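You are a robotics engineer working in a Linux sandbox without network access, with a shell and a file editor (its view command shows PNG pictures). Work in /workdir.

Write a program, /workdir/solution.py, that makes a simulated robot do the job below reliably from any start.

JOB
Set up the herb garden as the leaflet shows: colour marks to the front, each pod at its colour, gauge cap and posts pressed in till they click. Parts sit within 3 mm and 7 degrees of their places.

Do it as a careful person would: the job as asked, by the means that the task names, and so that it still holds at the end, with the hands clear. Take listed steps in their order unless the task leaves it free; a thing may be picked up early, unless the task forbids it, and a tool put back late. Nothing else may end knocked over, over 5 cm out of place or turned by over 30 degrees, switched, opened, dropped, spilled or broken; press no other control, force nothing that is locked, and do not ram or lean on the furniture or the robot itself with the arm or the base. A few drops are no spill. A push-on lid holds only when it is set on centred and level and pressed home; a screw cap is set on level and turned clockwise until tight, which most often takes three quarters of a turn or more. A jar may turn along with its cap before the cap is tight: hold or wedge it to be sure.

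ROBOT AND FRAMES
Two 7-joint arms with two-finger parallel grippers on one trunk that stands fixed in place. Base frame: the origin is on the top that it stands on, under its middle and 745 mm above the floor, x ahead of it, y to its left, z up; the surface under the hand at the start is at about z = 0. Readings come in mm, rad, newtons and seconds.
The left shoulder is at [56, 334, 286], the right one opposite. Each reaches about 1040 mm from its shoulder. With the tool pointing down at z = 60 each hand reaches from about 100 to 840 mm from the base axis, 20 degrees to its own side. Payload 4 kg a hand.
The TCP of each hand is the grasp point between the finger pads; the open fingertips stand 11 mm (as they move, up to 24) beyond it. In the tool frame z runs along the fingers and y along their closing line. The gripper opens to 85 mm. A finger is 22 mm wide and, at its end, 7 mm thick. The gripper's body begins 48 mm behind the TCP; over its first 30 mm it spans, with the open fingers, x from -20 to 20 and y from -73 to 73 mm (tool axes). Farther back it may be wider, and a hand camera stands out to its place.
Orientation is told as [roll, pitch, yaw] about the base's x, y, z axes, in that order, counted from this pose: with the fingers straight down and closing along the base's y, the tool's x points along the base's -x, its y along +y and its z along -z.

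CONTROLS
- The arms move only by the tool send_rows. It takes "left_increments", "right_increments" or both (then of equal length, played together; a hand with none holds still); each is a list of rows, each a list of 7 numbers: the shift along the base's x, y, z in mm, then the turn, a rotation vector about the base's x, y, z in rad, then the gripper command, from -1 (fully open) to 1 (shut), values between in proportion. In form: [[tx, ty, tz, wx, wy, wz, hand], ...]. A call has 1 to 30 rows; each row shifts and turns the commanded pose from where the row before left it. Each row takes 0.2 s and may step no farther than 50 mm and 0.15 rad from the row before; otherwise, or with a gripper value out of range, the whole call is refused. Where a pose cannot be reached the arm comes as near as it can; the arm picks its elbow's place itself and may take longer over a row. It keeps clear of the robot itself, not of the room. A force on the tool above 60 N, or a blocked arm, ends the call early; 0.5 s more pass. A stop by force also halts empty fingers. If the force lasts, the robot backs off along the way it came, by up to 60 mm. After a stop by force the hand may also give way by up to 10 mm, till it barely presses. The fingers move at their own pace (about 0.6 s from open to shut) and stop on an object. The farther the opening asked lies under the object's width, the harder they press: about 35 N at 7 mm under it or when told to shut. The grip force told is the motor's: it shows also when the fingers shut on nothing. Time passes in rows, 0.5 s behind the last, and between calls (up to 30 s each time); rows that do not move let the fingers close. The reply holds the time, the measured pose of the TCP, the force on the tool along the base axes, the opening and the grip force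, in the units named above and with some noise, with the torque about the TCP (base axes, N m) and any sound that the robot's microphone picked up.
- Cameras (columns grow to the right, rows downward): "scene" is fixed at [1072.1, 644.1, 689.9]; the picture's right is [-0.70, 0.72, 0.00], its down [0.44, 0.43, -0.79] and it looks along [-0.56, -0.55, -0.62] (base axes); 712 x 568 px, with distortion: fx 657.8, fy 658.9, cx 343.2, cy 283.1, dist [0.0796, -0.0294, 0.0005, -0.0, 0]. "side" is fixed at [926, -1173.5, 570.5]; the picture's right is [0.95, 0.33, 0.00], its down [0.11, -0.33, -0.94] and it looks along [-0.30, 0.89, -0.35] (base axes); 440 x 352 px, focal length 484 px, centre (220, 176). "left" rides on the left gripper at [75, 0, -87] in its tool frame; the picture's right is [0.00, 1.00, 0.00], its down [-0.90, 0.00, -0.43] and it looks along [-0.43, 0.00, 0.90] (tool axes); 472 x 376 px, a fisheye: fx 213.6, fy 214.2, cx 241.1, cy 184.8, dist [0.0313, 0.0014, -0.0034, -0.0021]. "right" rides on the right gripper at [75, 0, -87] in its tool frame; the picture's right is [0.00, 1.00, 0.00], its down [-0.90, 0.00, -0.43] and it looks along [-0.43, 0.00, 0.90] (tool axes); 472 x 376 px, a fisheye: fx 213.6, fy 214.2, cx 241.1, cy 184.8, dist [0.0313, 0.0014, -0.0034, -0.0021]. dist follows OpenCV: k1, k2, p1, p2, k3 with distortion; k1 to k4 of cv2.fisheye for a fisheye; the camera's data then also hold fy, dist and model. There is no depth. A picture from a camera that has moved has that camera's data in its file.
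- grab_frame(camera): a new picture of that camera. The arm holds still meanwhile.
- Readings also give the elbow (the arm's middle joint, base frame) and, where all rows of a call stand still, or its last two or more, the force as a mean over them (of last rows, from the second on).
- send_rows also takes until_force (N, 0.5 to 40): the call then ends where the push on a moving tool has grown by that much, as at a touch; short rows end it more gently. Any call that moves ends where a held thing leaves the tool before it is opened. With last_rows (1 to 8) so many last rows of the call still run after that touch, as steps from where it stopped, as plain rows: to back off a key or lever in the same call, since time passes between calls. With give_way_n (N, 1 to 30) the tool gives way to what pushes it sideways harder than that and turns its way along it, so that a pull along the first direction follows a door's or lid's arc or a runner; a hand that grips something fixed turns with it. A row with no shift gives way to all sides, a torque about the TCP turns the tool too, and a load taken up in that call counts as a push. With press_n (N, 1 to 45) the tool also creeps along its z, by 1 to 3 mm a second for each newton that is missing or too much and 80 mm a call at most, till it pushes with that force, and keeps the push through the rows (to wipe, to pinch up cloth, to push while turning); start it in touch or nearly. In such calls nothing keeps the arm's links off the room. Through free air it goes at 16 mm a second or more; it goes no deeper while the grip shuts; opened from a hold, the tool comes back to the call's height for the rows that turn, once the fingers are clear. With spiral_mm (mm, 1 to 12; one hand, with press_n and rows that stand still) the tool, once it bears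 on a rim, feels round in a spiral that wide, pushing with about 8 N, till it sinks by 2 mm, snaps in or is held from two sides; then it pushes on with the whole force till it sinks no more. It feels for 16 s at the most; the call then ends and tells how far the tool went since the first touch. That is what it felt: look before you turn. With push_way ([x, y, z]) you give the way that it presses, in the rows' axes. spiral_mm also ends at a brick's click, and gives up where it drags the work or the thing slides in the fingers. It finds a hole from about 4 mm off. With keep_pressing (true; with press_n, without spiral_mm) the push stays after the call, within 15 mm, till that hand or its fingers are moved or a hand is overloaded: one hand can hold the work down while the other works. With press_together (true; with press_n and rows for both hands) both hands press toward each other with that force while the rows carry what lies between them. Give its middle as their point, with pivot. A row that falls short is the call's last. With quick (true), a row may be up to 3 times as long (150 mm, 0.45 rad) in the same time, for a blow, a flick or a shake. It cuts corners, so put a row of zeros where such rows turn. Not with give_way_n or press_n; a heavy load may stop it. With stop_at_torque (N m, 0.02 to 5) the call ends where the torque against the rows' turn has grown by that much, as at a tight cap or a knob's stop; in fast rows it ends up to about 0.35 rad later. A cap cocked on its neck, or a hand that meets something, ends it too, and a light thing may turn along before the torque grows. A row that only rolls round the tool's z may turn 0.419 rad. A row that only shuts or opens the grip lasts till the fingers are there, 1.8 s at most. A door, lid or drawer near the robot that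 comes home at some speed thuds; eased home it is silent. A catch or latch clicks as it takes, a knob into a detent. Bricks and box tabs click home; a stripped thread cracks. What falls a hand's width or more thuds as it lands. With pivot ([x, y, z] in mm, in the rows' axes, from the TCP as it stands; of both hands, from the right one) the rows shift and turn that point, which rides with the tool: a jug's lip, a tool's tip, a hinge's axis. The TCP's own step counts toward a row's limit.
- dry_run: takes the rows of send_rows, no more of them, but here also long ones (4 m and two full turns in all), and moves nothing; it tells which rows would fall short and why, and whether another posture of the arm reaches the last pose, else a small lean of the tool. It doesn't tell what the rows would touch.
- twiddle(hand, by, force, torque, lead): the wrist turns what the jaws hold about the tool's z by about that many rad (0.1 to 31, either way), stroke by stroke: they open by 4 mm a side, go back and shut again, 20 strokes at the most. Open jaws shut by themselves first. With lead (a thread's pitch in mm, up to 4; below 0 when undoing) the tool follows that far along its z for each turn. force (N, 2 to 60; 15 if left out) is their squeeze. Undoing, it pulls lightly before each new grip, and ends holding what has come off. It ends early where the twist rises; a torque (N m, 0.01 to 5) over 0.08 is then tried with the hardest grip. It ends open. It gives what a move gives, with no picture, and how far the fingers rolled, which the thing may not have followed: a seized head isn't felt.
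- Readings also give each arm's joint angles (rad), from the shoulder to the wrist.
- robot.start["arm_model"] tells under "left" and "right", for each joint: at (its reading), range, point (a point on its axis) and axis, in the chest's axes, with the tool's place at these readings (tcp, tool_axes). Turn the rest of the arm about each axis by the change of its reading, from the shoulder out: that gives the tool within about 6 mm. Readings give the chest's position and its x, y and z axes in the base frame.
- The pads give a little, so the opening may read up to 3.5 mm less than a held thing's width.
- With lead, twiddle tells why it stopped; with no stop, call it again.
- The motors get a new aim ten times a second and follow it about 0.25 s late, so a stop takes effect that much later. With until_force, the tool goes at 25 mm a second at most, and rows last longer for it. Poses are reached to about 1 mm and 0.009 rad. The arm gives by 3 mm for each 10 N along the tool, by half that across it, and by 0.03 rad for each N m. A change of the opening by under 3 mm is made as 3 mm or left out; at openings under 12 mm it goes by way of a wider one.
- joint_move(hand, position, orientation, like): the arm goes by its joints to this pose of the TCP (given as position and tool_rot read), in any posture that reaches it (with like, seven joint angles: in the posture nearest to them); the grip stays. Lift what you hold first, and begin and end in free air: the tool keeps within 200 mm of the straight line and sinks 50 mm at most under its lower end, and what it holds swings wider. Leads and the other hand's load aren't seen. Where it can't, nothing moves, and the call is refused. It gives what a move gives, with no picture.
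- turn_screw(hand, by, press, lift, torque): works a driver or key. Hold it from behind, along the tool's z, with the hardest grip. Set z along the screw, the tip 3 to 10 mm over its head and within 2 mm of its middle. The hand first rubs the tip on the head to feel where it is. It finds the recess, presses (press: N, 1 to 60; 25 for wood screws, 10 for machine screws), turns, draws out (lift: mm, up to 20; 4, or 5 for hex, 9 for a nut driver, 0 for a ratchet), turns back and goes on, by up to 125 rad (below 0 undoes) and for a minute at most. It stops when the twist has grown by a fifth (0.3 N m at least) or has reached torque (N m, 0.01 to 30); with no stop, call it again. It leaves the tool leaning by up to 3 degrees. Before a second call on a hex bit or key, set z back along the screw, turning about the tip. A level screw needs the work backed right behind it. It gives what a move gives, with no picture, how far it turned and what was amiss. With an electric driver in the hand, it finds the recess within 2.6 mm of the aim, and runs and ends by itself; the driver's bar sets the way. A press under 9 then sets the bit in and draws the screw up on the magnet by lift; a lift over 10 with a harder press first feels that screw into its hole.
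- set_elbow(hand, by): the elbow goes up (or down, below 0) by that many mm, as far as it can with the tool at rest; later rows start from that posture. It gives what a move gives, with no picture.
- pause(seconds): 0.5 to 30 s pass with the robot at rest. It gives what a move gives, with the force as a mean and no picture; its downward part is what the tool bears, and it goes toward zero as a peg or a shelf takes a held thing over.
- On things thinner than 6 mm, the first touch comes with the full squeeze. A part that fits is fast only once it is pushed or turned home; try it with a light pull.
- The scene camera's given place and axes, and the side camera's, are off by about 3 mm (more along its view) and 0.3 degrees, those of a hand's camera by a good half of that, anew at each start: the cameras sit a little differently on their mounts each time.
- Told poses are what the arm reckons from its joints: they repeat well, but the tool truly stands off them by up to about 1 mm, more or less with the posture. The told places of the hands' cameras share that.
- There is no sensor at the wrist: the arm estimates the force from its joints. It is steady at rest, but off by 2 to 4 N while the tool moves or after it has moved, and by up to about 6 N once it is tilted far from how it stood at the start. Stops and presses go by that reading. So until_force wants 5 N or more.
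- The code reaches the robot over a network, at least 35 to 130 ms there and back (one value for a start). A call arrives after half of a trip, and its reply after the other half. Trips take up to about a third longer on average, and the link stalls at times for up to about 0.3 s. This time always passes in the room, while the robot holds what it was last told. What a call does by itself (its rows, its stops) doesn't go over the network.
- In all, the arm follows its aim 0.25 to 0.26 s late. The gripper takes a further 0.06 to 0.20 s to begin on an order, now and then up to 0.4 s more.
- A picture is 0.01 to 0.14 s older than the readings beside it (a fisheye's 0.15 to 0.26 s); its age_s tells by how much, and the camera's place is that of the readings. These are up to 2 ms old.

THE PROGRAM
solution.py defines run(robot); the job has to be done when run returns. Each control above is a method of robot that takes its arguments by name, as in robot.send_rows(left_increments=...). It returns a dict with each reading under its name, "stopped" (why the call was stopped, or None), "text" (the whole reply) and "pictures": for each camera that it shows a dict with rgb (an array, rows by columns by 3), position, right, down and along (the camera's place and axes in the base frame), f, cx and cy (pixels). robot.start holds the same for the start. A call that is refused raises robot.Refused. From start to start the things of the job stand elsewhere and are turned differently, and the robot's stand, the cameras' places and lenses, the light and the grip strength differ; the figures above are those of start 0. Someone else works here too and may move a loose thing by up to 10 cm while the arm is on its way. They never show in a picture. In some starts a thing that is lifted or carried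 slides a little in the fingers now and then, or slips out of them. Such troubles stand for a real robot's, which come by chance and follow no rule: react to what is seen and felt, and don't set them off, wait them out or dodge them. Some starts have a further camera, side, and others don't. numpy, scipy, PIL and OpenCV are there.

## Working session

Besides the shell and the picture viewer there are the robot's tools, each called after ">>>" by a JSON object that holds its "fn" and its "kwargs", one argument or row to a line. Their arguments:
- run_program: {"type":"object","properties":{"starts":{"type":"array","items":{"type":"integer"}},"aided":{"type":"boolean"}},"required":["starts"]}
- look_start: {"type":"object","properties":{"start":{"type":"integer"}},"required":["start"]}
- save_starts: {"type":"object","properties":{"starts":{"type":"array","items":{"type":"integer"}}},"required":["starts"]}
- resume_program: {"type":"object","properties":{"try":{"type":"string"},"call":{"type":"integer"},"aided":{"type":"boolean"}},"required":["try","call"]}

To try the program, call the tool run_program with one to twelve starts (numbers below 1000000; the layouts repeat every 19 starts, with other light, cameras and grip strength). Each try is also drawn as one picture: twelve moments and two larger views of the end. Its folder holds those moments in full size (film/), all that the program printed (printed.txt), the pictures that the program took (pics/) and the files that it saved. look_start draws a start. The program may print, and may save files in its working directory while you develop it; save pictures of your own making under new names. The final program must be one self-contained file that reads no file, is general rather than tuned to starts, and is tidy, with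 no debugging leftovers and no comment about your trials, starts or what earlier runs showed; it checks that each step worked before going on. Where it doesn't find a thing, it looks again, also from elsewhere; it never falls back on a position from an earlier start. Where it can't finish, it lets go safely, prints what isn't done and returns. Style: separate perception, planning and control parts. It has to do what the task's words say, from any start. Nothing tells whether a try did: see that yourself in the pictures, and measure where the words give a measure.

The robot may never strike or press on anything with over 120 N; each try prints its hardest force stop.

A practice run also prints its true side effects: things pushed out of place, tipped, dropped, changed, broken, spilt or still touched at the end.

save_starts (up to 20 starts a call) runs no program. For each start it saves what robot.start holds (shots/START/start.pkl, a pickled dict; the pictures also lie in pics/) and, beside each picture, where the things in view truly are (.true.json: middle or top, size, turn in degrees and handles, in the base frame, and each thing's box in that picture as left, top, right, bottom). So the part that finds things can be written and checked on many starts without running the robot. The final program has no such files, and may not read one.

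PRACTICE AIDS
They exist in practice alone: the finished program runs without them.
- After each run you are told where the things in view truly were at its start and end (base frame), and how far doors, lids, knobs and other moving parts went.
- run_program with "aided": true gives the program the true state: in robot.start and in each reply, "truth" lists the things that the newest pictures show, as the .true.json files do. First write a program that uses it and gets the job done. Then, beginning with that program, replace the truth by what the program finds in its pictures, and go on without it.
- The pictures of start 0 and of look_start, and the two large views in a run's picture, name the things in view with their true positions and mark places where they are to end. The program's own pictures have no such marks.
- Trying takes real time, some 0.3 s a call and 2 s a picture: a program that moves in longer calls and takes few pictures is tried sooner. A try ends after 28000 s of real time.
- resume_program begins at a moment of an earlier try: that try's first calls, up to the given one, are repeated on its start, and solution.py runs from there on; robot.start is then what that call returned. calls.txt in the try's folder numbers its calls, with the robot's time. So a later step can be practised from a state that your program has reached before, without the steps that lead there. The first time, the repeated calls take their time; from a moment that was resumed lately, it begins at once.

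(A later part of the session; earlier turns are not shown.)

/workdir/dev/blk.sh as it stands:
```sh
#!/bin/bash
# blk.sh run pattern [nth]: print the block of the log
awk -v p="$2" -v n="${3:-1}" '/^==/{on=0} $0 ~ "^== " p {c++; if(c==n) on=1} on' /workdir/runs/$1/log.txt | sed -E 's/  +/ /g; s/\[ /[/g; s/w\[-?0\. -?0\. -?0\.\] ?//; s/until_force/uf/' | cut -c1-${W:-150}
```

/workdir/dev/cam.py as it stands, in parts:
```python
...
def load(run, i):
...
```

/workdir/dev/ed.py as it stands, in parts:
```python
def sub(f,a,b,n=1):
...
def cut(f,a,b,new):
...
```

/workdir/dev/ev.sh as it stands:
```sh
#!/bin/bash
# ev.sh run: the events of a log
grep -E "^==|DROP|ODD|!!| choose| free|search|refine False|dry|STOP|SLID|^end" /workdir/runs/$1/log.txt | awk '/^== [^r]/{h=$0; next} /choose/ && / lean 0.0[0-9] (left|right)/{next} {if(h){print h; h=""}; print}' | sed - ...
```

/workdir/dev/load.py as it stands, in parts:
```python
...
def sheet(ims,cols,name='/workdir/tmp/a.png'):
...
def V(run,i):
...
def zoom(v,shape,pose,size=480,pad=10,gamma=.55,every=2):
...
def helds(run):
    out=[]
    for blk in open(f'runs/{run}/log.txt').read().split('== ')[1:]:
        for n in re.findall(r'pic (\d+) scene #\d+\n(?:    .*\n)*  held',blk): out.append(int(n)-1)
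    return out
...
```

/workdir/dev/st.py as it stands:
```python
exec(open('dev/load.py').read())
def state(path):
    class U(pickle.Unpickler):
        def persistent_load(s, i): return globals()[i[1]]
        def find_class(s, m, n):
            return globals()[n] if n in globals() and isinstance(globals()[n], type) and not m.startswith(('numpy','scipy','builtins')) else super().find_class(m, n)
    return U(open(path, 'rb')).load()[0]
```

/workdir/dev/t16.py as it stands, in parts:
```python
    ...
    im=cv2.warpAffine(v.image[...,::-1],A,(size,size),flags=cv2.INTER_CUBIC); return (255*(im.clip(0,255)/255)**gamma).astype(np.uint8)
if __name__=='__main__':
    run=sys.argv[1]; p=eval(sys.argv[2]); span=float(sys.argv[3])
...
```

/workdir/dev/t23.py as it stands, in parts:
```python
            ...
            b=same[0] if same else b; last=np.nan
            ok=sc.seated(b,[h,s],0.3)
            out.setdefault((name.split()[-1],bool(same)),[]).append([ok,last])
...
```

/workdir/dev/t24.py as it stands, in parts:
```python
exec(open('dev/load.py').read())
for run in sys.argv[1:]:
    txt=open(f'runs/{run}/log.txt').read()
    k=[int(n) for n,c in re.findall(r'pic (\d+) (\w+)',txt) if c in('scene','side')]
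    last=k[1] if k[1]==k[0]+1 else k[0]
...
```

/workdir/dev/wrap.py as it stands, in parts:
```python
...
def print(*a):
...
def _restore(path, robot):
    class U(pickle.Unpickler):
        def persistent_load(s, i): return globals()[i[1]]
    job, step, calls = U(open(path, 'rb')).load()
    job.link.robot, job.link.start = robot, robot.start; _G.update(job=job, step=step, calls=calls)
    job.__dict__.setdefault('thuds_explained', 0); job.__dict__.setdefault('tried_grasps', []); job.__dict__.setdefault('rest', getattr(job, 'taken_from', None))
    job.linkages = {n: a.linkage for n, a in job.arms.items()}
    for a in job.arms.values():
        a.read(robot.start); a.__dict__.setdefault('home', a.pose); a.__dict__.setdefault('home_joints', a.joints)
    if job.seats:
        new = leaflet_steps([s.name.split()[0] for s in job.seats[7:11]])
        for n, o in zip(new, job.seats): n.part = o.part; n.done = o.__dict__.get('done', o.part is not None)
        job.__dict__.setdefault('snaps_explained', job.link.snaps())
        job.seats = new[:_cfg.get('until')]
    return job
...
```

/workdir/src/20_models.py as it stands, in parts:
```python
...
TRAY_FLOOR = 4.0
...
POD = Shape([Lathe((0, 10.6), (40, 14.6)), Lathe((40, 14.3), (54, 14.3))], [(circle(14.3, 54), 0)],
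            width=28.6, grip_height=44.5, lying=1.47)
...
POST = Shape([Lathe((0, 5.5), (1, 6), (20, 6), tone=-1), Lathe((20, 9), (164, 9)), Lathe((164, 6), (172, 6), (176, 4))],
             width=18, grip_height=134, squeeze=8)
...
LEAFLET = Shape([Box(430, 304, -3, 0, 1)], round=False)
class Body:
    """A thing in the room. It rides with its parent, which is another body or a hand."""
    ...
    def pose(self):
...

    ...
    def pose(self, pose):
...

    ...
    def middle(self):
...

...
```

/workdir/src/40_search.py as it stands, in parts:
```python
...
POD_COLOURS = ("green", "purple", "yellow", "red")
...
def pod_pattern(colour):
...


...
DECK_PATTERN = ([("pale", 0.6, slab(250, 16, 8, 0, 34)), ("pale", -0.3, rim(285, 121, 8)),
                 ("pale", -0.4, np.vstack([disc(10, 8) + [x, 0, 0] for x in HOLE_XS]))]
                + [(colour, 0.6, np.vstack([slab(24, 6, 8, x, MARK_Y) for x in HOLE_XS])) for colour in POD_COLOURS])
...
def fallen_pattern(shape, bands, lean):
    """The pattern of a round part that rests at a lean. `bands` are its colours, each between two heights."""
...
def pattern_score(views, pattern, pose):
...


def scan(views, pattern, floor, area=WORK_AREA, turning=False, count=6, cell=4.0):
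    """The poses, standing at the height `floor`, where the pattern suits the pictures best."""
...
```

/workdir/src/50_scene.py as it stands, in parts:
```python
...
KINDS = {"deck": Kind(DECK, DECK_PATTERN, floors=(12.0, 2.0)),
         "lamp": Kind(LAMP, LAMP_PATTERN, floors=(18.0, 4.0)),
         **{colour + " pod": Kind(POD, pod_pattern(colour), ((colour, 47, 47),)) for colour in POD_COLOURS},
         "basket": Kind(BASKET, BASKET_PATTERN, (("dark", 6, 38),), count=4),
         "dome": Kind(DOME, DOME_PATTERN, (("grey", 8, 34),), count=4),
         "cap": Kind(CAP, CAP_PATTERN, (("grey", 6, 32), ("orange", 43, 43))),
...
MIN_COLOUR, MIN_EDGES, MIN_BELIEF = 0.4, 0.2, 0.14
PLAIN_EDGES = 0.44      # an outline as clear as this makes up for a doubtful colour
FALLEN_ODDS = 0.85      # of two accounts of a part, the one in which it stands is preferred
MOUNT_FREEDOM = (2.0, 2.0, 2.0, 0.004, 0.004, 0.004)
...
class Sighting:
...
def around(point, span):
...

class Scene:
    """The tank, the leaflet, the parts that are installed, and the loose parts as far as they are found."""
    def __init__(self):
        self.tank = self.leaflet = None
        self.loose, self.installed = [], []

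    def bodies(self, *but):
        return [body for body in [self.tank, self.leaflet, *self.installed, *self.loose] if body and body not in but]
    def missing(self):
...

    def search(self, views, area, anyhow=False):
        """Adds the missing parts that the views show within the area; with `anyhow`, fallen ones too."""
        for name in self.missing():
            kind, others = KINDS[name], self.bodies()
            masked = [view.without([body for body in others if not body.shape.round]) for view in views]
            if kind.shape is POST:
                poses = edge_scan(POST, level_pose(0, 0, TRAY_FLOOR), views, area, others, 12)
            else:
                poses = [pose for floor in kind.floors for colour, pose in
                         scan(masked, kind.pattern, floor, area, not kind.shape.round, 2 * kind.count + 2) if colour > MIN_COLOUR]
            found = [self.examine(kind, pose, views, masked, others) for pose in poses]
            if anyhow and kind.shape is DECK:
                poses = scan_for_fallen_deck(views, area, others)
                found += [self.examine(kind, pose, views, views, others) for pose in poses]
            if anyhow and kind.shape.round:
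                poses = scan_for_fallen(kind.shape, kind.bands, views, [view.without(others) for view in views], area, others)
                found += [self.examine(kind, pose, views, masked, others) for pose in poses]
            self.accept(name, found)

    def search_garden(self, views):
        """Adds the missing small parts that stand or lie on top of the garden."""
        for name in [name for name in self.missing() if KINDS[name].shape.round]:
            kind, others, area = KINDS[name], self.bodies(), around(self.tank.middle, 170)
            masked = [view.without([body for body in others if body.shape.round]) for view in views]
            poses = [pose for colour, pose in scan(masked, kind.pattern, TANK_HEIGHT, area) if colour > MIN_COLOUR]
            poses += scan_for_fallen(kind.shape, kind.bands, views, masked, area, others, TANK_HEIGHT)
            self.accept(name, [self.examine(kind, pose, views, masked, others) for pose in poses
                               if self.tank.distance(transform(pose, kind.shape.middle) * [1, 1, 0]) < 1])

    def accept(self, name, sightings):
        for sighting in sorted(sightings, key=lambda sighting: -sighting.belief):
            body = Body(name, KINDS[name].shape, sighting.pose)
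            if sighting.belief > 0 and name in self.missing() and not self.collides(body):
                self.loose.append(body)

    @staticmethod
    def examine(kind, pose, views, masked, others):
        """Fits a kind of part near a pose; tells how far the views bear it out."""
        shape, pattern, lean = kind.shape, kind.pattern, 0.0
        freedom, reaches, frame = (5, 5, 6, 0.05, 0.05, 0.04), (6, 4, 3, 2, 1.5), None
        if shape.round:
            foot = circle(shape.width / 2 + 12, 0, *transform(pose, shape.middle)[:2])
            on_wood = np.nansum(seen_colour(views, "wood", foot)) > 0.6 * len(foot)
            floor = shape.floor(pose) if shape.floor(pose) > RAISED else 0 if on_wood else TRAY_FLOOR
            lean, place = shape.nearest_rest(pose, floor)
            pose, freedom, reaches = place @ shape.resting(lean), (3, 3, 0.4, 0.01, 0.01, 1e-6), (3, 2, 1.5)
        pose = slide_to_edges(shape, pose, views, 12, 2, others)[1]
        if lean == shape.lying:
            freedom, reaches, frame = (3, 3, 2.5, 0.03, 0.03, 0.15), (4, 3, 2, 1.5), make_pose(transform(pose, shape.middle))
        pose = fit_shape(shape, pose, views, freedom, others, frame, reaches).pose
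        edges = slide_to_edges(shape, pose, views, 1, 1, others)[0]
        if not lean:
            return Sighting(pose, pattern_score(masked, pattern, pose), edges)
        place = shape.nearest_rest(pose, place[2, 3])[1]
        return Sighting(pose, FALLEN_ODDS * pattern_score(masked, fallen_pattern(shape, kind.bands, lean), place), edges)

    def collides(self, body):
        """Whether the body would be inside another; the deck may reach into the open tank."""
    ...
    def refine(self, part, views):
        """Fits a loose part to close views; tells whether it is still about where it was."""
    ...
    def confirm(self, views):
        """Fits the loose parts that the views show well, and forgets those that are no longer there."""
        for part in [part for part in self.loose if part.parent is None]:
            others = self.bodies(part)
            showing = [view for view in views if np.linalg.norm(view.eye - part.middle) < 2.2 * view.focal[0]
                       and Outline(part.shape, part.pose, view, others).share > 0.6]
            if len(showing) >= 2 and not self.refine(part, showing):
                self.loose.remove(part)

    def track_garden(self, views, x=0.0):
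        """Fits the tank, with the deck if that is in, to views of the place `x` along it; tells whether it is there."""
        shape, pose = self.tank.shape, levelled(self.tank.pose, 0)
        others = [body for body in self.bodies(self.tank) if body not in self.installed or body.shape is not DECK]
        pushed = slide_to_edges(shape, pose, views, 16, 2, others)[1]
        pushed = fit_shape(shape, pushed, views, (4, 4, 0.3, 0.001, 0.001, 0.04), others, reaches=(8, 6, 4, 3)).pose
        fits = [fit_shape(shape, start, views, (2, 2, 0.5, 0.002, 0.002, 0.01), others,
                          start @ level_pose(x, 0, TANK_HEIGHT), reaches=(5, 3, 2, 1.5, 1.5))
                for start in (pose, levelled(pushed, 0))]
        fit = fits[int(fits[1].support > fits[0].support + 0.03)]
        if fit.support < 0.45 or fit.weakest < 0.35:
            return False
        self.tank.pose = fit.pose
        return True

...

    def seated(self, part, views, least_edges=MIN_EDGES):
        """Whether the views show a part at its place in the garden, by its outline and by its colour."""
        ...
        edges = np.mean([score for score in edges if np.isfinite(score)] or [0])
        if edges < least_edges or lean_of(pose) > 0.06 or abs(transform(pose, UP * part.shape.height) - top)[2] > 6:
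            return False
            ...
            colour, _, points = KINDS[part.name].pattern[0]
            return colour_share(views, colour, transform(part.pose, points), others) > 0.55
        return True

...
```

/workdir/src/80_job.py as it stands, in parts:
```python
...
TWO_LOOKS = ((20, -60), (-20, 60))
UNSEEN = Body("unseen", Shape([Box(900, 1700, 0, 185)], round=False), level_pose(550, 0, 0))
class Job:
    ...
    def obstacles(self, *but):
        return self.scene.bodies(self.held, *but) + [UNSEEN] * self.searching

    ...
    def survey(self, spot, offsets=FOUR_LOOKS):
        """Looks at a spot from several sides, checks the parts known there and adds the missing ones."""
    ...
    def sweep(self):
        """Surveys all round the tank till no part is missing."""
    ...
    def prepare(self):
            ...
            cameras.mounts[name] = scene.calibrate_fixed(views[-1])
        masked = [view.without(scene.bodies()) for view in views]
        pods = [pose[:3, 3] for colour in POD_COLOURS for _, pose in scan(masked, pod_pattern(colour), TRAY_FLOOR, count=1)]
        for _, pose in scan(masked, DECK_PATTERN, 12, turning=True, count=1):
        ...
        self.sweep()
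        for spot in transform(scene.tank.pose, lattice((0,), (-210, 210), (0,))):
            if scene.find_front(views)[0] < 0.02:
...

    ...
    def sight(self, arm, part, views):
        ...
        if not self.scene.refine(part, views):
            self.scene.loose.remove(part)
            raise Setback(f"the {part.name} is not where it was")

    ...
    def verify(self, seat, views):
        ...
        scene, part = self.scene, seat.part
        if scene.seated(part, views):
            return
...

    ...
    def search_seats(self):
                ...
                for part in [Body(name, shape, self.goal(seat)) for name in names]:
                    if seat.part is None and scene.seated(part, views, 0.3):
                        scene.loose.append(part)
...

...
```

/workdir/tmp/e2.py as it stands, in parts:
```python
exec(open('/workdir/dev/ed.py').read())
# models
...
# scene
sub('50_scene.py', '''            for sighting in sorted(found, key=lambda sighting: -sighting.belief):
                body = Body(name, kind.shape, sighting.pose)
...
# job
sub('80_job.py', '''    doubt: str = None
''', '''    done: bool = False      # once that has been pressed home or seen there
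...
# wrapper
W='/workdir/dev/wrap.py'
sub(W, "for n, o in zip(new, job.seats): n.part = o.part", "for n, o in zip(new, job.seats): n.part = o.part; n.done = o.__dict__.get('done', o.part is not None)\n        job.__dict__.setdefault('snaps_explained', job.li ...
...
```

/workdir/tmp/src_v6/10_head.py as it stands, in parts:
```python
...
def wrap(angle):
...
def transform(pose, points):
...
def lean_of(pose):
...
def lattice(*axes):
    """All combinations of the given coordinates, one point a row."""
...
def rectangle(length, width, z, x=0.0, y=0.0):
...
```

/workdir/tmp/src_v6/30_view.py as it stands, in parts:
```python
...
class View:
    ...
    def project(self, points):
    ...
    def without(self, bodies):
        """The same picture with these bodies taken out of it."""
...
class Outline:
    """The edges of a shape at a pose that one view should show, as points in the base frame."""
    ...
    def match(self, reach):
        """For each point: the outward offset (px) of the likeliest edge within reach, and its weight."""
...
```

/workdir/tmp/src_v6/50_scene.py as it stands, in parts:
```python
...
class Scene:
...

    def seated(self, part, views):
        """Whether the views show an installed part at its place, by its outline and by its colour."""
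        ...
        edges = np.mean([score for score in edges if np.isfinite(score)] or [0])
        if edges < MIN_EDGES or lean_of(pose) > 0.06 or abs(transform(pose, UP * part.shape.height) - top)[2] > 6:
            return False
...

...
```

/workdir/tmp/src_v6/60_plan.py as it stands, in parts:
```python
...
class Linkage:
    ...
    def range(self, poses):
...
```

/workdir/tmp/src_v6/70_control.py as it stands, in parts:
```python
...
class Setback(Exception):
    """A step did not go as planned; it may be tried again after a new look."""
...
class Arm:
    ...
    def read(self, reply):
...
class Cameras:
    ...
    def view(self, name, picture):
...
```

View /workdir/tmp/a.png

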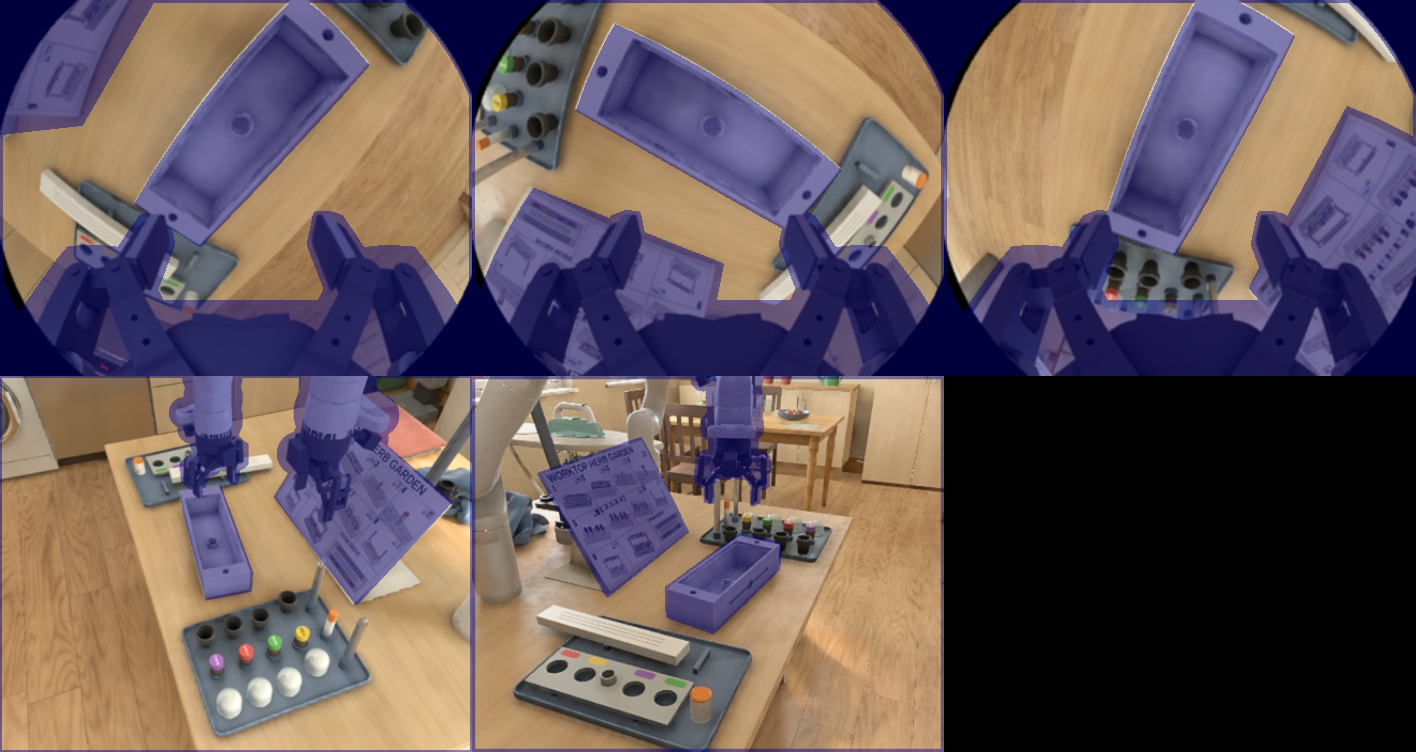

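```bash
cd /workdir && cat > dev/t25.py <<'EOF'
# all sightings with belief>0 in the recorded surveys, searched afresh; true = matches the final belief of another run / truth
exec(open('dev/load.py').read())
def groups(run,only_prepare=True):
    txt=open(f'runs/{run}/log.txt').read()
    if only_prepare: txt=txt.split('== deck')[0]
    cur=[]
    for l in txt.split('\n'):
        m=re.match(r'  pic (\d+) (\w+)',l)
        if m: cur.append((int(m[1]),m[2]))
        elif l.startswith(' calib') or ' side #' in l or l.startswith('  garden') or l.startswith('=='): cur=[]
        elif l.startswith(' search,'):
            g=[n for n,c in cur if c in('left','right')][-4:]+[cur[-1][0]]; yield g; cur=[]
if __name__=='__main__':
  for run in sys.argv[1:]:
    for g in groups(run):
        vs=[V(run,n) for n in g]; sc=Scene(); bs=vs[-1].bodies
        sc.tank=[b for b in bs if b.name=='tank'][0]; sc.leaflet=next((b for b in bs if b.name=='leaflet'),None)
        spot=np.mean([v.eye+v.pose[:3,2]*0 for v in vs[:-1]],0)
        acc=sc.accept
        def accept(name,ss):
            seen=[]
            for s in sorted(ss,key=lambda s:-s.belief):
                b=Body(name,KINDS[name].shape,s.pose)
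                if s.belief>0 and not sc.collides(b) and all(np.linalg.norm(b.middle-m)>15 for m in seen):
                    seen.append(b.middle)
                    near=sum(np.linalg.norm(v.eye-b.middle)<2.2*v.focal[0] and Outline(b.shape,b.pose,v,sc.bodies()).share>.6 for v in vs)
                    print(run,g[0],name.replace(' ','_'),*b.middle[:2].round(),f'{s.colour:.2f} {s.edges:.2f} {s.belief:.2f}',near,len(vs),flush=True)
            acc(name,ss)
        sc.accept=accept; sc.search(vs,around(spot,300))
EOF
(timeout 570 python3 dev/t25.py 017_start{13,7,8,9,10,11} 016_start{34,36,37,38} > tmp/s1.txt &  timeout 570 python3 dev/t25.py 017_start{12,14} 016_start{39,40,41,42,43,44,45,46} 013_start{22,23,24,25,26,27} > tmp/s2.txt; wait); cat tmp/s1.txt tmp/s2.txt > tmp/s.txt; wc -l tmp/s.txt; grep start13 tmp/s.txt | grep -E "post|float"; awk '{k=$3; sub(/.*_/,"",k); n[k" near"$9]++} END{for(i in n) print i, n[i]}' tmp/s.txt | sort | tr '\n' ';'; echo; grep " post " tmp/s.txt | sort -k8n | head -30
```

```text
618 tmp/s.txt
017_start13 9 post 387.0 171.0 0.80 0.31 0.25 2 5
017_start13 24 post 388.0 171.0 0.72 0.32 0.23 3 5
017_start13 29 post 387.0 171.0 0.75 0.25 0.19 3 5
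017_start13 34 post 904.0 -886.0 0.49 0.33 0.16 0 5
017_start13 47 float 387.0 246.0 0.72 0.32 0.23 3 5
017_start13 47 post 386.0 320.0 0.92 0.33 0.30 2 5
017_start13 47 post 387.0 170.0 0.81 0.27 0.22 4 5
017_start13 52 float 386.0 246.0 0.91 0.41 0.37 5 5
017_start13 52 post 386.0 320.0 0.65 0.27 0.17 4 5
basket near1 3;basket near2 5;basket near3 8;basket near4 29;basket near5 79;cap near1 2;cap near2 5;cap near3 21;cap near4 2;deck near1 1;deck near2 18;deck near3 73;deck near4 6;deck near5 2;dome near1 1;dome near2 2;dome near3 13;dome near4 58;dome near5 39;float near3 1;float near4 13;float near5 14;lamp near0 1;lamp near1 2;lamp near2 5;lamp near3 33;lamp near4 1;lamp near5 4;pod near3 5;pod near4 34;pod near5 73;post near0 7;post near1 2;post near2 2;post near3 7;post near4 25;post near5 22;
013_start27 17 post 390.0 465.0 0.67 0.21 0.14 5 5
016_start36 6 post 836.0 -544.0 0.56 0.27 0.15 0 3
016_start36 6 post 840.0 -568.0 0.56 0.27 0.15 0 3
016_start36 6 post 821.0 -447.0 0.56 0.28 0.16 0 3
016_start36 6 post 829.0 -501.0 0.56 0.28 0.16 0 3
016_start36 6 post 854.0 -658.0 0.56 0.28 0.16 0 3
017_start13 34 post 904.0 -886.0 0.49 0.33 0.16 0 5
016_start36 6 post 802.0 -334.0 0.56 0.31 0.17 1 3
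016_start36 6 post 818.0 -431.0 0.56 0.30 0.17 0 3
017_start13 52 post 386.0 320.0 0.65 0.27 0.17 4 5
013_start26 12 post 386.0 523.0 0.83 0.22 0.18 3 5
016_start36 6 post 810.0 -383.0 0.56 0.32 0.18 1 3
013_start27 17 post 387.0 315.0 0.75 0.25 0.19 5 5
017_start13 29 post 387.0 171.0 0.75 0.25 0.19 3 5
016_start36 12 post 402.0 253.0 0.92 0.23 0.21 4 5
016_start40 12 post 392.0 179.0 0.85 0.25 0.21 4 5
017_start9 12 post 396.0 516.0 0.74 0.29 0.21 3 5
013_start27 12 post 387.0 315.0 0.83 0.26 0.22 5 5
016_start37 12 post 403.0 426.0 0.90 0.25 0.22 4 5
016_start38 12 post 395.0 264.0 0.88 0.26 0.22 4 5
016_start41 12 post 401.0 274.0 0.95 0.23 0.22 5 5
016_start43 12 post 391.0 273.0 0.89 0.25 0.22 5 5
017_start11 12 post 396.0 252.0 0.88 0.25 0.22 4 5
017_start13 47 post 387.0 170.0 0.81 0.27 0.22 4 5
017_start14 12 post 407.0 417.0 0.80 0.27 0.22 4 5
017_start9 12 post 389.0 366.0 0.81 0.27 0.22 4 5
013_start25 12 post 388.0 420.0 0.85 0.27 0.23 5 5
016_start41 12 post 407.0 424.0 0.86 0.27 0.23 4 5
016_start42 12 post 398.0 274.0 0.93 0.24 0.23 5 5
016_start46 12 post 387.0 314.0 0.84 0.27 0.23 5 5
```

```bash
cd /workdir && W=175 dev/blk.sh 017_start7 post 2 | grep -v ODD | grep -v "^ pic" | head -75
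```

```text
== post -148.5 t550.6 cpu 86
 choose 135 post [383. 374. 92.] lean 0.00 left pitch 0.0 cost 0.1 to [377. 121. 52.] lean 0.00
 #492 t560.0 l n6 d[-12. 145.5 -50.3] w[-1. -1. -265.] -> [323.7, 408.7, 233.1] F[1.3 1.3 -0.3] o85.0/0.0 
 refine True post edge 0.56 [382.4 372.1 4. ] yaw 0.00 tilt [-0. 0.]
 #495 t561.5 l n4 d[58.2 -36.4 -10. ] w[1. 0. -0.] -> [381.9, 371.0, 223.0] F[-0.4 0.9 2.7] o32.8/0.2 
 refine True post edge 0.37 [382.5 372.4 4. ] yaw 0.00 tilt [-1. -0.]
 #497 t564.8 l n13 d[0. 0. -60.5] {'uf': 8.0} -> [382.5, 372.0, 161.8] F[1.3 2.1 0.1] o32.8/0.2 
 #498 t566.0 l n1 d[0. 0. 0.] -> [382.2, 372.1, 161.6] F[1.3 2.4 0.2] o18.3/29.3 
 #499 t567.1 l n3 d[0. 0. 25.] -> [382.7, 371.8, 187.4] F[2.9 1.4 -1.2] o18.3/29.6 
 #501 t569.5 l n9 d[-5. -251.5 99.8] w[1. 1. -841.] -> [376.9, 121.2, 287.0] F[2.7 3.1 1.4] o18.3/29.1 
 held 0.36 moved [-11.1 0.6 -2.7] [1. -82. -0.]
 garden True 0.70/0.67/517 [522.6 150.2 0.2] yaw 11.80 tilt [-1. -0.]
 #504 t572.1 l n5 d[0.4 0.1 -55.4] w[-86. -18. 1.] -> [377.0, 121.4, 231.5] F[2.5 3.5 1.6] o17.9/29.4 
 #505 t573.0 l n2 d[2.1 1.1 -0.7] -> [379.1, 121.9, 231.5] F[1.6 3. 2.2] o17.9/29.7 
 #506 t574.0 l n2 d[-0.2 0.7 -0.5] -> [378.9, 122.8, 231.1] F[1.4 2.9 2.1] o17.9/29.8 
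 part in tank frame [-148.3 -0.2 75.8] yaw -60.07 tilt [8. 6.] 0.27
 #507 t575.0 l n6 d[0. 0. -29.3] {'uf': 8.0} -> [378.9, 123.1, 229.7] F[1.2 3.2 2.9] o17.9/29.5 TOUCH 
 part in tank frame [-148.2 0.1 74.4] yaw -60.07 tilt [8. 6.] 1.0
 held 0.38 moved [-13.7 0.1 -0.8] [0. -93. 0.]
 #510 t593.0 l n3 d[0. 0. 0.] {'press_n': 10, 'spiral_mm': 4} -> [377.5, 122.5, 228.0] F[-0. 5.2 8.4] o17.9/29.0 {'the left tool went since the first touch': [-1.8, -0.6, -1.5
 part in tank frame [-148.6 13.2 72.2] yaw -60.36 tilt [1. -85.] 
 held 0.53 moved [-0. -0. 0.] [0. -0. 0.]
 #513 t594.9 l n3 d[0. 0. 36.] -> [375.8, 122.5, 260.5] F[1.4 3.2 -0.4] o17.9/29.3 
 #515 t596.1 l n3 d[1.7 0.1 24.3] w[-86. -17. -1.] -> [378.7, 121.7, 284.9] F[1.6 3. 0.8] o17.9/29.2 
 held 0.35 moved [-0. -0.1 0. ] [-0. -0. -0.]
 garden True 0.88/0.82/506 [522.5 146.6 0.3] yaw 12.85 tilt [-1. -0.]
 #518 t598.7 l n5 d[-1.2 -5.5 -53. ] w[-8. -4. 23.] -> [376.9, 117.8, 231.4] F[2.1 2.6 1.9] o17.9/29.1 
 #519 t599.6 l n2 d[1.2 -0.1 0.2] -> [377.7, 117.0, 232.2] F[1.6 2.6 1.7] o17.9/29.6 
 #520 t600.6 l n2 d[0.9 0.3 -0.4] -> [379.0, 117.4, 231.9] F[2.3 2.5 2.7] o17.9/29.8 
 part in tank frame [-148.2 -0.6 75.7] yaw -59.98 tilt [6. 5.] 0.68
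 #521 t601.7 l n6 d[0. 0. -29.2] {'uf': 8.0} -> [379.1, 118.0, 228.5] F[1.7 2.5 1.5] o17.9/29.0 TOUCH 
 part in tank frame [-147.9 -0.3 72.3] yaw -59.98 tilt [6. 7.] 1.0
 held 0.37 moved [-13. -0. -3.7] [0. -93. 0.]
 #524 t619.6 l n3 d[0. 0. 0.] {'press_n': 10, 'spiral_mm': 4} -> [379.0, 113.5, 228.1] F[-0.3 3.5 8.3] o17.9/29.5 {'the left tool went since the first touch': [-0.5, -3.6, -0.
 part in tank frame [-147.1 8.3 73.2] yaw -59.52 tilt [-6. -82.] 
 held 0.37 moved [-3.9 -0.1 -3.6] [0. -38. -0.]
 #527 t621.5 l n3 d[0. 0. 36.] -> [376.7, 113.6, 261.7] F[1.2 2.9 1. ] o17.9/29.0 
 #529 t624.8 l n13 d[4.1 263. -80.2] w[-112. -43. 296.] -> [380.9, 376.7, 180.9] F[1.4 0.6 -0.5] o17.9/29.0 
 #530 t625.7 l n2 d[0.5 0.3 -1.7] -> [381.0, 376.5, 179.6] F[1.5 0.6 -0.4] o17.9/29.5 
 #531 t626.7 l n2 d[0.6 0.5 -0.7] -> [381.8, 377.2, 178.4] F[1.2 0.6 -0.4] o17.9/29.7 
 #532 t628.4 l n6 d[0. 0. -28.] {'uf': 8.0} -> [381.8, 376.9, 159.1] F[1.5 -0.3 0.6] o17.9/29.4 TOUCH 
 #533 t629.4 l n1 d[0. 0. 0.] -> [381.8, 376.9, 159.0] F[1.7 -0.2 0.3] o26.9/0.0 
 #534 t630.9 l n5 d[0. 0. 71.9] -> [381.6, 377.2, 231.5] F[3.3 1.1 1. ] o26.9/0.0 
!! Setback: the post does not go in.
```

```bash
cd /workdir && W=150 dev/blk.sh 017_start7 recover 3 | grep -vE "ODD|^ #|refine True (lamp|dome)" | tr '\n' ';' | cut -c1-1800; echo; python3 - <<'EOF'
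import sys; sys.argv=['']
exec(open('dev/st.py').read())
import subprocess
for n in sorted(glob.glob('runs/017_start7/state*.pkl'))[-7:-4]:
    j=state(n); print(n,[(b.name,b.middle.round().tolist(),round(lean_of(b.pose),2)) for b in j.scene.loose])
EOF
```

```text
== recover t485.4; saved state 18 at call 420; pic 130 left #423; pic 131 scene #424; garden True 0.92/0.85/1098 [523.1 150.4 0.3] yaw 11.75 tilt [-0. -0.]; pic 132 left #427; pic 133 left #430; pic 134 left #433; pic 135 left #436; pic 136 scene #437; refine True post edge 0.32 [382.3 374.2 4. ] yaw -0.00 tilt [0. 1.]; search, missing then ['post']; pic 137 left #440; pic 138 left #443; pic 139 scene #444; garden True 0.78/0.72/917 [522.7 150. 0. ] yaw 11.65 tilt [-0. 0.]; seated False post colour None edge [0.3, 0.35, 0.25] 0.61/0.51/188 [-149.7 -0.1 53.6] yaw -0.00 tilt [6. 0.]; pic 140 left #447; pic 141 left #450; pic 142 scene #451; garden True 0.87/0.81/926 [522.8 150.8 0.2] yaw 11.73 tilt [0. -0.]; seated False post colour None edge [0.11, 0.06, 0.11] 0.26/0.24/189 [146.1 0.1 52.5] yaw 0.00 tilt [13. -1.]; pic 143 left #454; pic 144 left #457; pic 145 left #460; pic 146 left #463; pic 147 scene #464; refine True post edge 0.32 [381. 373.6 4. ] yaw -0.00 tilt [-3. -0.]; search, missing then ['post']; pic 148 left #467; pic 149 left #470; pic 150 left #473; pic 151 left #476; pic 152 scene #477; refine True post edge 0.29 [382.3 373.9 4. ] yaw -0.00 tilt [-2. -1.]; search, missing then ['post']; pic 153 left #480; pic 154 left #483; pic 155 left #486; pic 156 left #489; pic 157 scene #490; refine True post edge 0.24 [382.8 374.3 4. ] yaw 0.00 tilt [-1. 2.]; search, missing then [];

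runs/017_start7/state16.pkl [('lamp', [518.0, -124.0, 33.0], np.float64(0.01)), ('dome', [450.0, 525.0, 26.0], np.float64(0.0)), ('post', [383.0, 374.0, 92.0], np.float64(0.0)), ('post', [385.0, 525.0, 92.0], np.float64(0.0))]
runs/017_start7/state17.pkl [('lamp', [518.0, -124.0, 33.0], np.float64(0.01)), ('post', [383.0, 374.0, 92.0], np.float64(0.0)), ('post', [385.0, 525.0, 92.0], np.float64(0.0))]
runs/017_start7/state18.pkl [('lamp', [518.0, -124.0, 33.0], np.float64(0.01)), ('post', [383.0, 374.0, 92.0], np.float64(0.0)), ('post', [377.0, 120.0, 220.0], np.float64(0.01))]
```

```bash
cd /workdir && sed -i 's/ok=sc.seated(b,\[h,s\],0.3)/ok=sc.seated(b,[h,s])/' dev/t23.py && (timeout 550 python3 dev/t23.py 016_start{34,36,37,38,39,41,42,43,44,45,46} 013_start{22,23,24,25,26,27,28,29,30,32,33} > tmp/o1.txt &) ; python3 - <<'EOF'
import sys; sys.argv=['']
exec(open('dev/load.py').read())
vs=[V('017_start7',n) for n in range(153,158)]
b=[b for b in V('017_start7',158).bodies if b.name=='post']; print([(x.middle,lean_of(x.pose)) for x in b])
p=b[-1]; s=Scene.examine(KINDS['post'],p.pose,vs,vs,vs[-1].bodies); print(s.colour,s.edges,[ (round(np.linalg.norm(v.eye-p.middle)/v.focal[0],1),round(Outline(POST,p.pose,v,vs[-1].bodies).share,2)) for v in vs])
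sheet([zoom(v,POST,p.pose,280,20) for v in vs],5)
EOF
sleep 100; cat tmp/o1.txt
```

```text
[(array([382.78, 374.39,  92.02]), np.float64(0.0016417938317629108)), (array([186.86, 238.95,  12.46]), np.float64(1.572900828074401))]
0.5886040513229867 0.25707750798947837 [(np.float64(2.3), np.float64(0.89)), (np.float64(2.5), np.float64(0.68)), (np.float64(2.4), np.float64(0.49)), (np.float64(2.0), np.float64(0.69)), (np.float64(2.0), np.float64(0.92))]
```

View /workdir/tmp/a.png

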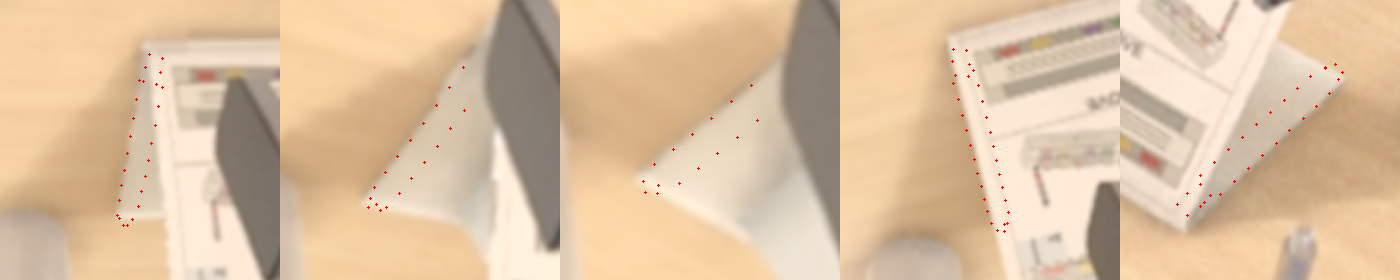

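```bash
cd /workdir && cat tmp/o1.txt; grep -h "refine" runs/01[57]_*/log.txt | python3 -c "
import sys,re,collections,numpy as np
d=collections.defaultdict(list)
for l in sys.stdin:
    m=re.search(r'refine (\w+) (.*) edge (\S+) .* tilt \[(.*?)\]',l)
    if np.hypot(*map(float,m[4].split()))>800 and m[2]!='deck': d[m[2].split()[-1],m[1]].append(float(m[3]))
for k,v in d.items(): print(k,len(v),np.percentile(v,[0,10,50,100]).round(2))
"; W=150 dev/ev.sh 017_start12 | grep -vE "dry|SLID" | head -14; grep -E "seated" runs/017_start12/log.txt | head -5 | cut -c1-140; ls runs/017_start12/film
```

```text
('basket', False) 157 ok 0.01 colour [0.09 0.15 0.33 0.52 0.59]
('basket', True) 220 ok 1.0 colour [0.84 0.92 0.99 1.   1.  ]
('cap', False) 22 ok 0.0 colour [0.12 0.13 0.2  0.31 0.32]
('cap', True) 165 ok 0.94 colour [0.03 0.51 1.   1.   1.  ]
('dome', False) 220 ok 0.0 colour [0.03 0.21 0.49 0.69 0.78]
('dome', True) 291 ok 0.98 colour [0. 0. 0. 0. 0.]
('float', False) 22 ok 0.0 colour [0. 0. 0. 0. 0.]
('float', True) 22 ok 1.0 colour [0.76 0.78 0.97 1.   1.  ]
('lamp', False) 32 ok 0.0 colour 
('lamp', True) 22 ok 1.0 colour 
('pod', False) 220 ok 0.0 colour [0.   0.   0.   0.06 0.17]
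('pod', True) 220 ok 1.0 colour [0.75 0.89 0.98 1.   1.  ]
('post', False) 142 ok 0.01 colour 
('post', True) 41 ok 1.0 colour 
('float', 'True') 29 [0.5  0.54 0.57 0.62]
('cap', 'True') 6 [0.39 0.4  0.42 0.52]
('basket', 'True') 4 [0.57 0.57 0.61 0.64]
('pod', 'True') 8 [0.36 0.37 0.4  0.52]
('dome', 'True') 6 [0.4  0.41 0.45 0.58]
('post', 'True') 17 [0.37 0.41 0.51 0.56]
 search, missing then ['green pod', 'purple pod', 'yellow pod', 'red pod', 'basket', 'dome', 'float', 'post']
 search, missing then []
== float 0 t78.0
DROP float aside False at [-0.1 -0.2 89.6] yaw 179.90 tilt [4. -1.]
!! Setback: the float slipped out of the fingers.
== recover t102.0
 ODD float [527, -28, 53] yaw 63.0 tilt 0 true - belief [99. 99. 99.]
 search, missing then ['float']
== cap 0 t122.5
DROP cap aside True at [39.4 -3.1 119.7] yaw -105.14 tilt [1. -1.]
!! Setback: the cap slipped out of the fingers.
== recover t143.8
     11  search, missing then ['cap']
 search garden, missing then ['cap']
  seated True deck colour None edge [0.67, 0.64] 0.93/0.89/677 [-0.1  0.1 62.2] yaw 0.01 tilt [1. 1.]
  seated True float colour 1.0 edge [0.49, 0.49, 0.38] 0.72/0.66/114 [-0.1  0.1  5.7] yaw -0.00 tilt [1. 0.]
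  seated True float colour 1.0 edge [0.5, 0.38] 0.66/0.57/73 [-0.   0.1  5.3] yaw 0.00 tilt [ 0. -0.]
  seated False cap colour None edge [0.06, 0.2, 0.17] 0.27/0.23/165 [ 0.1 -0.  70.8] yaw 0.00 tilt [-1.  0.]
  seated False cap colour None edge [0.1, 0.11] 0.37/0.22/99 [ 0.  -0.  71.5] yaw 0.00 tilt [-1.  0.]
00_0s.png
01_116s.png
02_257s.png
03_405s.png
04_496s.png
05_549s.png
06_609s.png
07_668s.png
08_723s.png
09_767s.png
10_797s.png
11_822s.png
```

```bash
cd /workdir && cat > tmp/e3.py <<'EOF'
exec(open('/workdir/dev/ed.py').read())
sub('50_scene.py', 'def seated(self, part, views, least_edges=MIN_EDGES):', 'def seated(self, part, views):')
sub('50_scene.py', 'if edges < least_edges or', 'if edges < MIN_EDGES or')
sub('50_scene.py', 'others) > 0.55\n', 'others) > 0.65\n')
sub('80_job.py', 'scene.seated(part, views, 0.3)', 'scene.seated(part, views)')
sub('50_scene.py', '''FALLEN_ODDS = 0.85 ''', '''FALLEN_EDGES = 0.31     # a fallen part may lie any way round, so that chance gives it better scores
FALLEN_ODDS = 0.85 ''')
sub('50_scene.py', '''        return Sighting(pose, FALLEN_ODDS * pattern_score(masked, fallen_pattern(shape, kind.bands, lean), place), edges)
''', '''        colour = pattern_score(masked, fallen_pattern(shape, kind.bands, lean), place)
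        return Sighting(pose, FALLEN_ODDS * colour * (edges > FALLEN_EDGES), edges)
''')
sub('50_scene.py', '''            self.accept(name, found)
''', '''            self.accept(name, found, views)
''')
sub('50_scene.py', '''* [1, 1, 0]) < 1])
''', '''* [1, 1, 0]) < 1], views)
''')
cut('50_scene.py', '    def accept(self, name, sightings):', '    @staticmethod\n    def examine', '''    def accept(self, name, sightings, views):
        for sighting in sorted(sightings, key=lambda sighting: -sighting.belief):
            body = Body(name, KINDS[name].shape, sighting.pose)
            if sighting.belief > 0 and name in self.missing() and not self.collides(body) and self.close_views(body, views):
                self.loose.append(body)
        self.vanished = [body for body in self.vanished if body.name in self.missing()]

    def forget(self, part):
        self.loose.remove(part)
        self.vanished += [part] * (part.shape is POST)

    def close_views(self, part, views):
        """The views that show most of the part from near by, if there are two or more."""
        showing = [view for view in views if np.linalg.norm(view.eye - part.middle) < 2.2 * view.focal[0]
                   and Outline(part.shape, part.pose, view, self.bodies(part)).share > 0.6]
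        return showing if len(showing) >= 2 else []

''')
cut('50_scene.py', '''            others = self.bodies(part)
            showing = [view for view in views if''', '    def track_garden', '''            showing = self.close_views(part, views)
            if showing and not self.refine(part, showing):
                self.forget(part)

''')
sub('50_scene.py', '''        self.loose, self.installed = [], []
''', '''        self.loose, self.installed = [], []
        self.vanished = []      # posts are tall and hard to see: their places are kept clear till they are found again
''')
sub('50_scene.py', '''    def search(self, views, area, anyhow=False):''', '''    def guess_deck(self, views):
        """Where distant views seem to show the deck: a list of one point or none."""
        masked = [view.without(self.bodies()) for view in views]
        return [pose[:3, 3] for _, pose in scan(masked, DECK_PATTERN, 12, turning=True, count=1)]

    def guess_kit(self, views):
        """The same for the middle of the pods."""
        masked = [view.without(self.bodies()) for view in views]
        pods = np.array([pose[:3, 3] for colour in POD_COLOURS
                         for _, pose in scan(masked, pod_pattern(colour), TRAY_FLOOR, count=1)])
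        groups = [pods[np.linalg.norm(pods - pod, axis=1) < 230] for pod in pods]
        return [group.mean(0) for group in sorted(groups, key=len)[-1:]]

    def search(self, views, area, anyhow=False):''')
cut('80_job.py', '''        masked = [view.without(scene.bodies()) for view in views]
        pods =''', '''        for spot in transform(scene.tank.pose, lattice((0,), (-210, 210)''', '''        distant = list(views)
        for spot in scene.guess_deck(distant):
            views += self.survey(spot, TWO_LOOKS)
        for spot in scene.guess_kit(distant):
            views += self.survey(spot)
        self.sweep()
        if "post" in scene.missing():
            raise Setback("a post is not to be seen")
''')
sub('80_job.py', '''            self.scene.loose.remove(part)
            raise Setback(f"the {part.name} is not where it was")''', '''            self.scene.forget(part)
            raise Setback(f"the {part.name} is not where it was")''')
sub('80_job.py', '''        return self.scene.bodies(self.held, *but) + [UNSEEN] * self.searching''', '''        return self.scene.bodies(self.held, *but) + self.scene.vanished + [UNSEEN] * self.searching''')
W='/workdir/dev/wrap.py'
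sub(W, "job.__dict__.setdefault('thuds_explained', 0);", "job.scene.__dict__.setdefault('vanished', []); job.__dict__.setdefault('thuds_explained', 0);")
EOF
python3 tmp/e3.py && dev/build.sh dev/wrap.py && cat > dev/t24.py <<'EOF'
# the guesses of where the deck and the kit are, against the final beliefs
exec(open('dev/load.py').read())
for run in sys.argv[1:]:
    txt=open(f'runs/{run}/log.txt').read()
    pics=[(int(n),c) for n,c in re.findall(r'pic (\d+) (\w+)',txt)]
    k=[n for n,c in pics if c in('scene','side')]
    last=k[1] if k[1]==k[0]+1 else k[0]
    vs=[V(run,n) for n in range(k[0]-3,last+1)]
    def scene(bs):
        sc=Scene(); sc.tank=[b for b in bs if b.name=='tank'][0]; sc.leaflet=next((b for b in bs if b.name=='leaflet'),None); sc.loose=[b for b in bs if b.name not in('tank','leaflet')]; return sc
    end=V(run,int(re.search(r'== deck.*?pic (\d+)',txt,re.S)[1])).bodies
    d=scene(vs[-1].bodies).guess_deck(vs); kit=scene(V(run,last+4).bodies).guess_kit(vs)
    print(run,[(x-[b.middle for b in end if b.name=='deck'][0])[:2].round().tolist() for x in d],[(x-np.mean([b.middle for b in end if b.shape is POD],0))[:2].round().tolist() for x in kit], end=' | ')
EOF
python3 dev/t24.py 017_start{7,8,9,10,11,12,13,14} 016_start{34,36,37,38,39,40,41,42,43,44,45,46} 013_start{22,23,24,25,26,27,28,29,30,31,32,33} 015_start{1,2,3,4,5,6}
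```

```text
2386 solution.py
017_start7 [[-4.0, -6.0]] [[3.0, -7.0]] | 017_start8 [[-1.0, -0.0]] [[1.0, -1.0]] | 017_start9 [[-2.0, -1.0]] [[5.0, -3.0]] | 017_start10 [[3.0, 1.0]] [[-12.0, -3.0]] | 017_start11 [[-2.0, 0.0]] [[-8.0, -3.0]] | 017_start12 [[1.0, -2.0]] [[-1.0, -4.0]] | 017_start13 [[-2.0, -1.0]] [[4.0, -7.0]] | 017_start14 [[-0.0, -3.0]] [[3.0, -9.0]] | 016_start34 [[0.0, -6.0]] [[0.0, -1.0]] | 016_start36 [[-1.0, 2.0]] [[4.0, 6.0]] | 016_start37 [[-0.0, 0.0]] [[1.0, -6.0]] | 016_start38 [[2.0, -1.0]] [[-0.0, -4.0]] | 016_start39 [[-4.0, -5.0]] [[2.0, -6.0]] | 016_start40 [[-2.0, -2.0]] [[1.0, -4.0]] | 016_start41 [[-477.0, 609.0]] [[-3.0, -4.0]] | 016_start42 [[-6.0, 1.0]] [[-1.0, -2.0]] | 016_start43 [[-3.0, 0.0]] [[-1.0, -8.0]] | 016_start44 [[-1.0, 3.0]] [[2.0, 0.0]] | 016_start45 [[0.0, -1.0]] [[1.0, -5.0]] | 016_start46 [[6.0, 4.0]] [[5.0, 1.0]] | 013_start22 [[-2.0, 3.0]] [[-3.0, -3.0]] | 013_start23 [[0.0, -3.0]] [[0.0, -6.0]] | 013_start24 [[3.0, -1.0]] [[6.0, 1.0]] | 013_start25 [[-3.0, -0.0]] [[-1.0, -1.0]] | 013_start26 [[0.0, 3.0]] [[-5.0, -13.0]] | 013_start27 [[-2.0, -1.0]] [[-13.0, -4.0]] | 013_start28 [[-1.0, 3.0]] [[-1.0, -3.0]] | 013_start29 [[-1.0, 2.0]] [[4.0, 0.0]] | 013_start30 [[-2.0, 2.0]] [[-0.0, -1.0]] | 013_start31 [[0.0, -1.0]] [[-0.0, -2.0]] | 013_start32 [[4.0, -4.0]] [[-7.0, -7.0]] | 013_start33 [[2.0, 4.0]] [[4.0, -1.0]] | 015_start1 [[-4.0, 3.0]] [[-0.0, 1.0]] | 015_start2 [[2.0, -2.0]] [[1.0, -4.0]] | 015_start3 [[-0.0, 0.0]] [[2.0, -3.0]] | 015_start4 [[-3.0, 1.0]] [[1.0, -1.0]] | 015_start5 [[1.0, 4.0]] [[3.0, 2.0]] | 015_start6 [[-2.0, -1.0]] [[-1.0, -5.0]] | 
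```

```bash
cd /workdir && python3 - <<'EOF'
import sys; sys.argv=['']
exec(open('dev/load.py').read())
ims=[]
for run in sorted(glob.glob('runs/01[3567]_*')):
    run=run[5:]
    txt=open(f'runs/{run}/log.txt').read()
    n=int(re.search(r'pic (\d+) scene',txt)[1]); v=V(run,n)
    l=[b for b in v.bodies if b.name=='leaflet']
    if not l: print(run,'NO LEAFLET'); continue
    im=cv2.resize(v.image[...,::-1].clip(0,255).astype(np.uint8),(214,170),interpolation=cv2.INTER_AREA)
    px=v.project(transform(l[0].pose,rectangle(430,304,0)))*0.3
    cv2.polylines(im,[px.astype(np.int32)],True,(0,0,255),1); cv2.putText(im,run[2:3]+'_'+run[9:],(2,12),0,.45,(0,255,0),1); ims.append(im)
sheet(ims,8)
EOF
```

```text
(no output)
```

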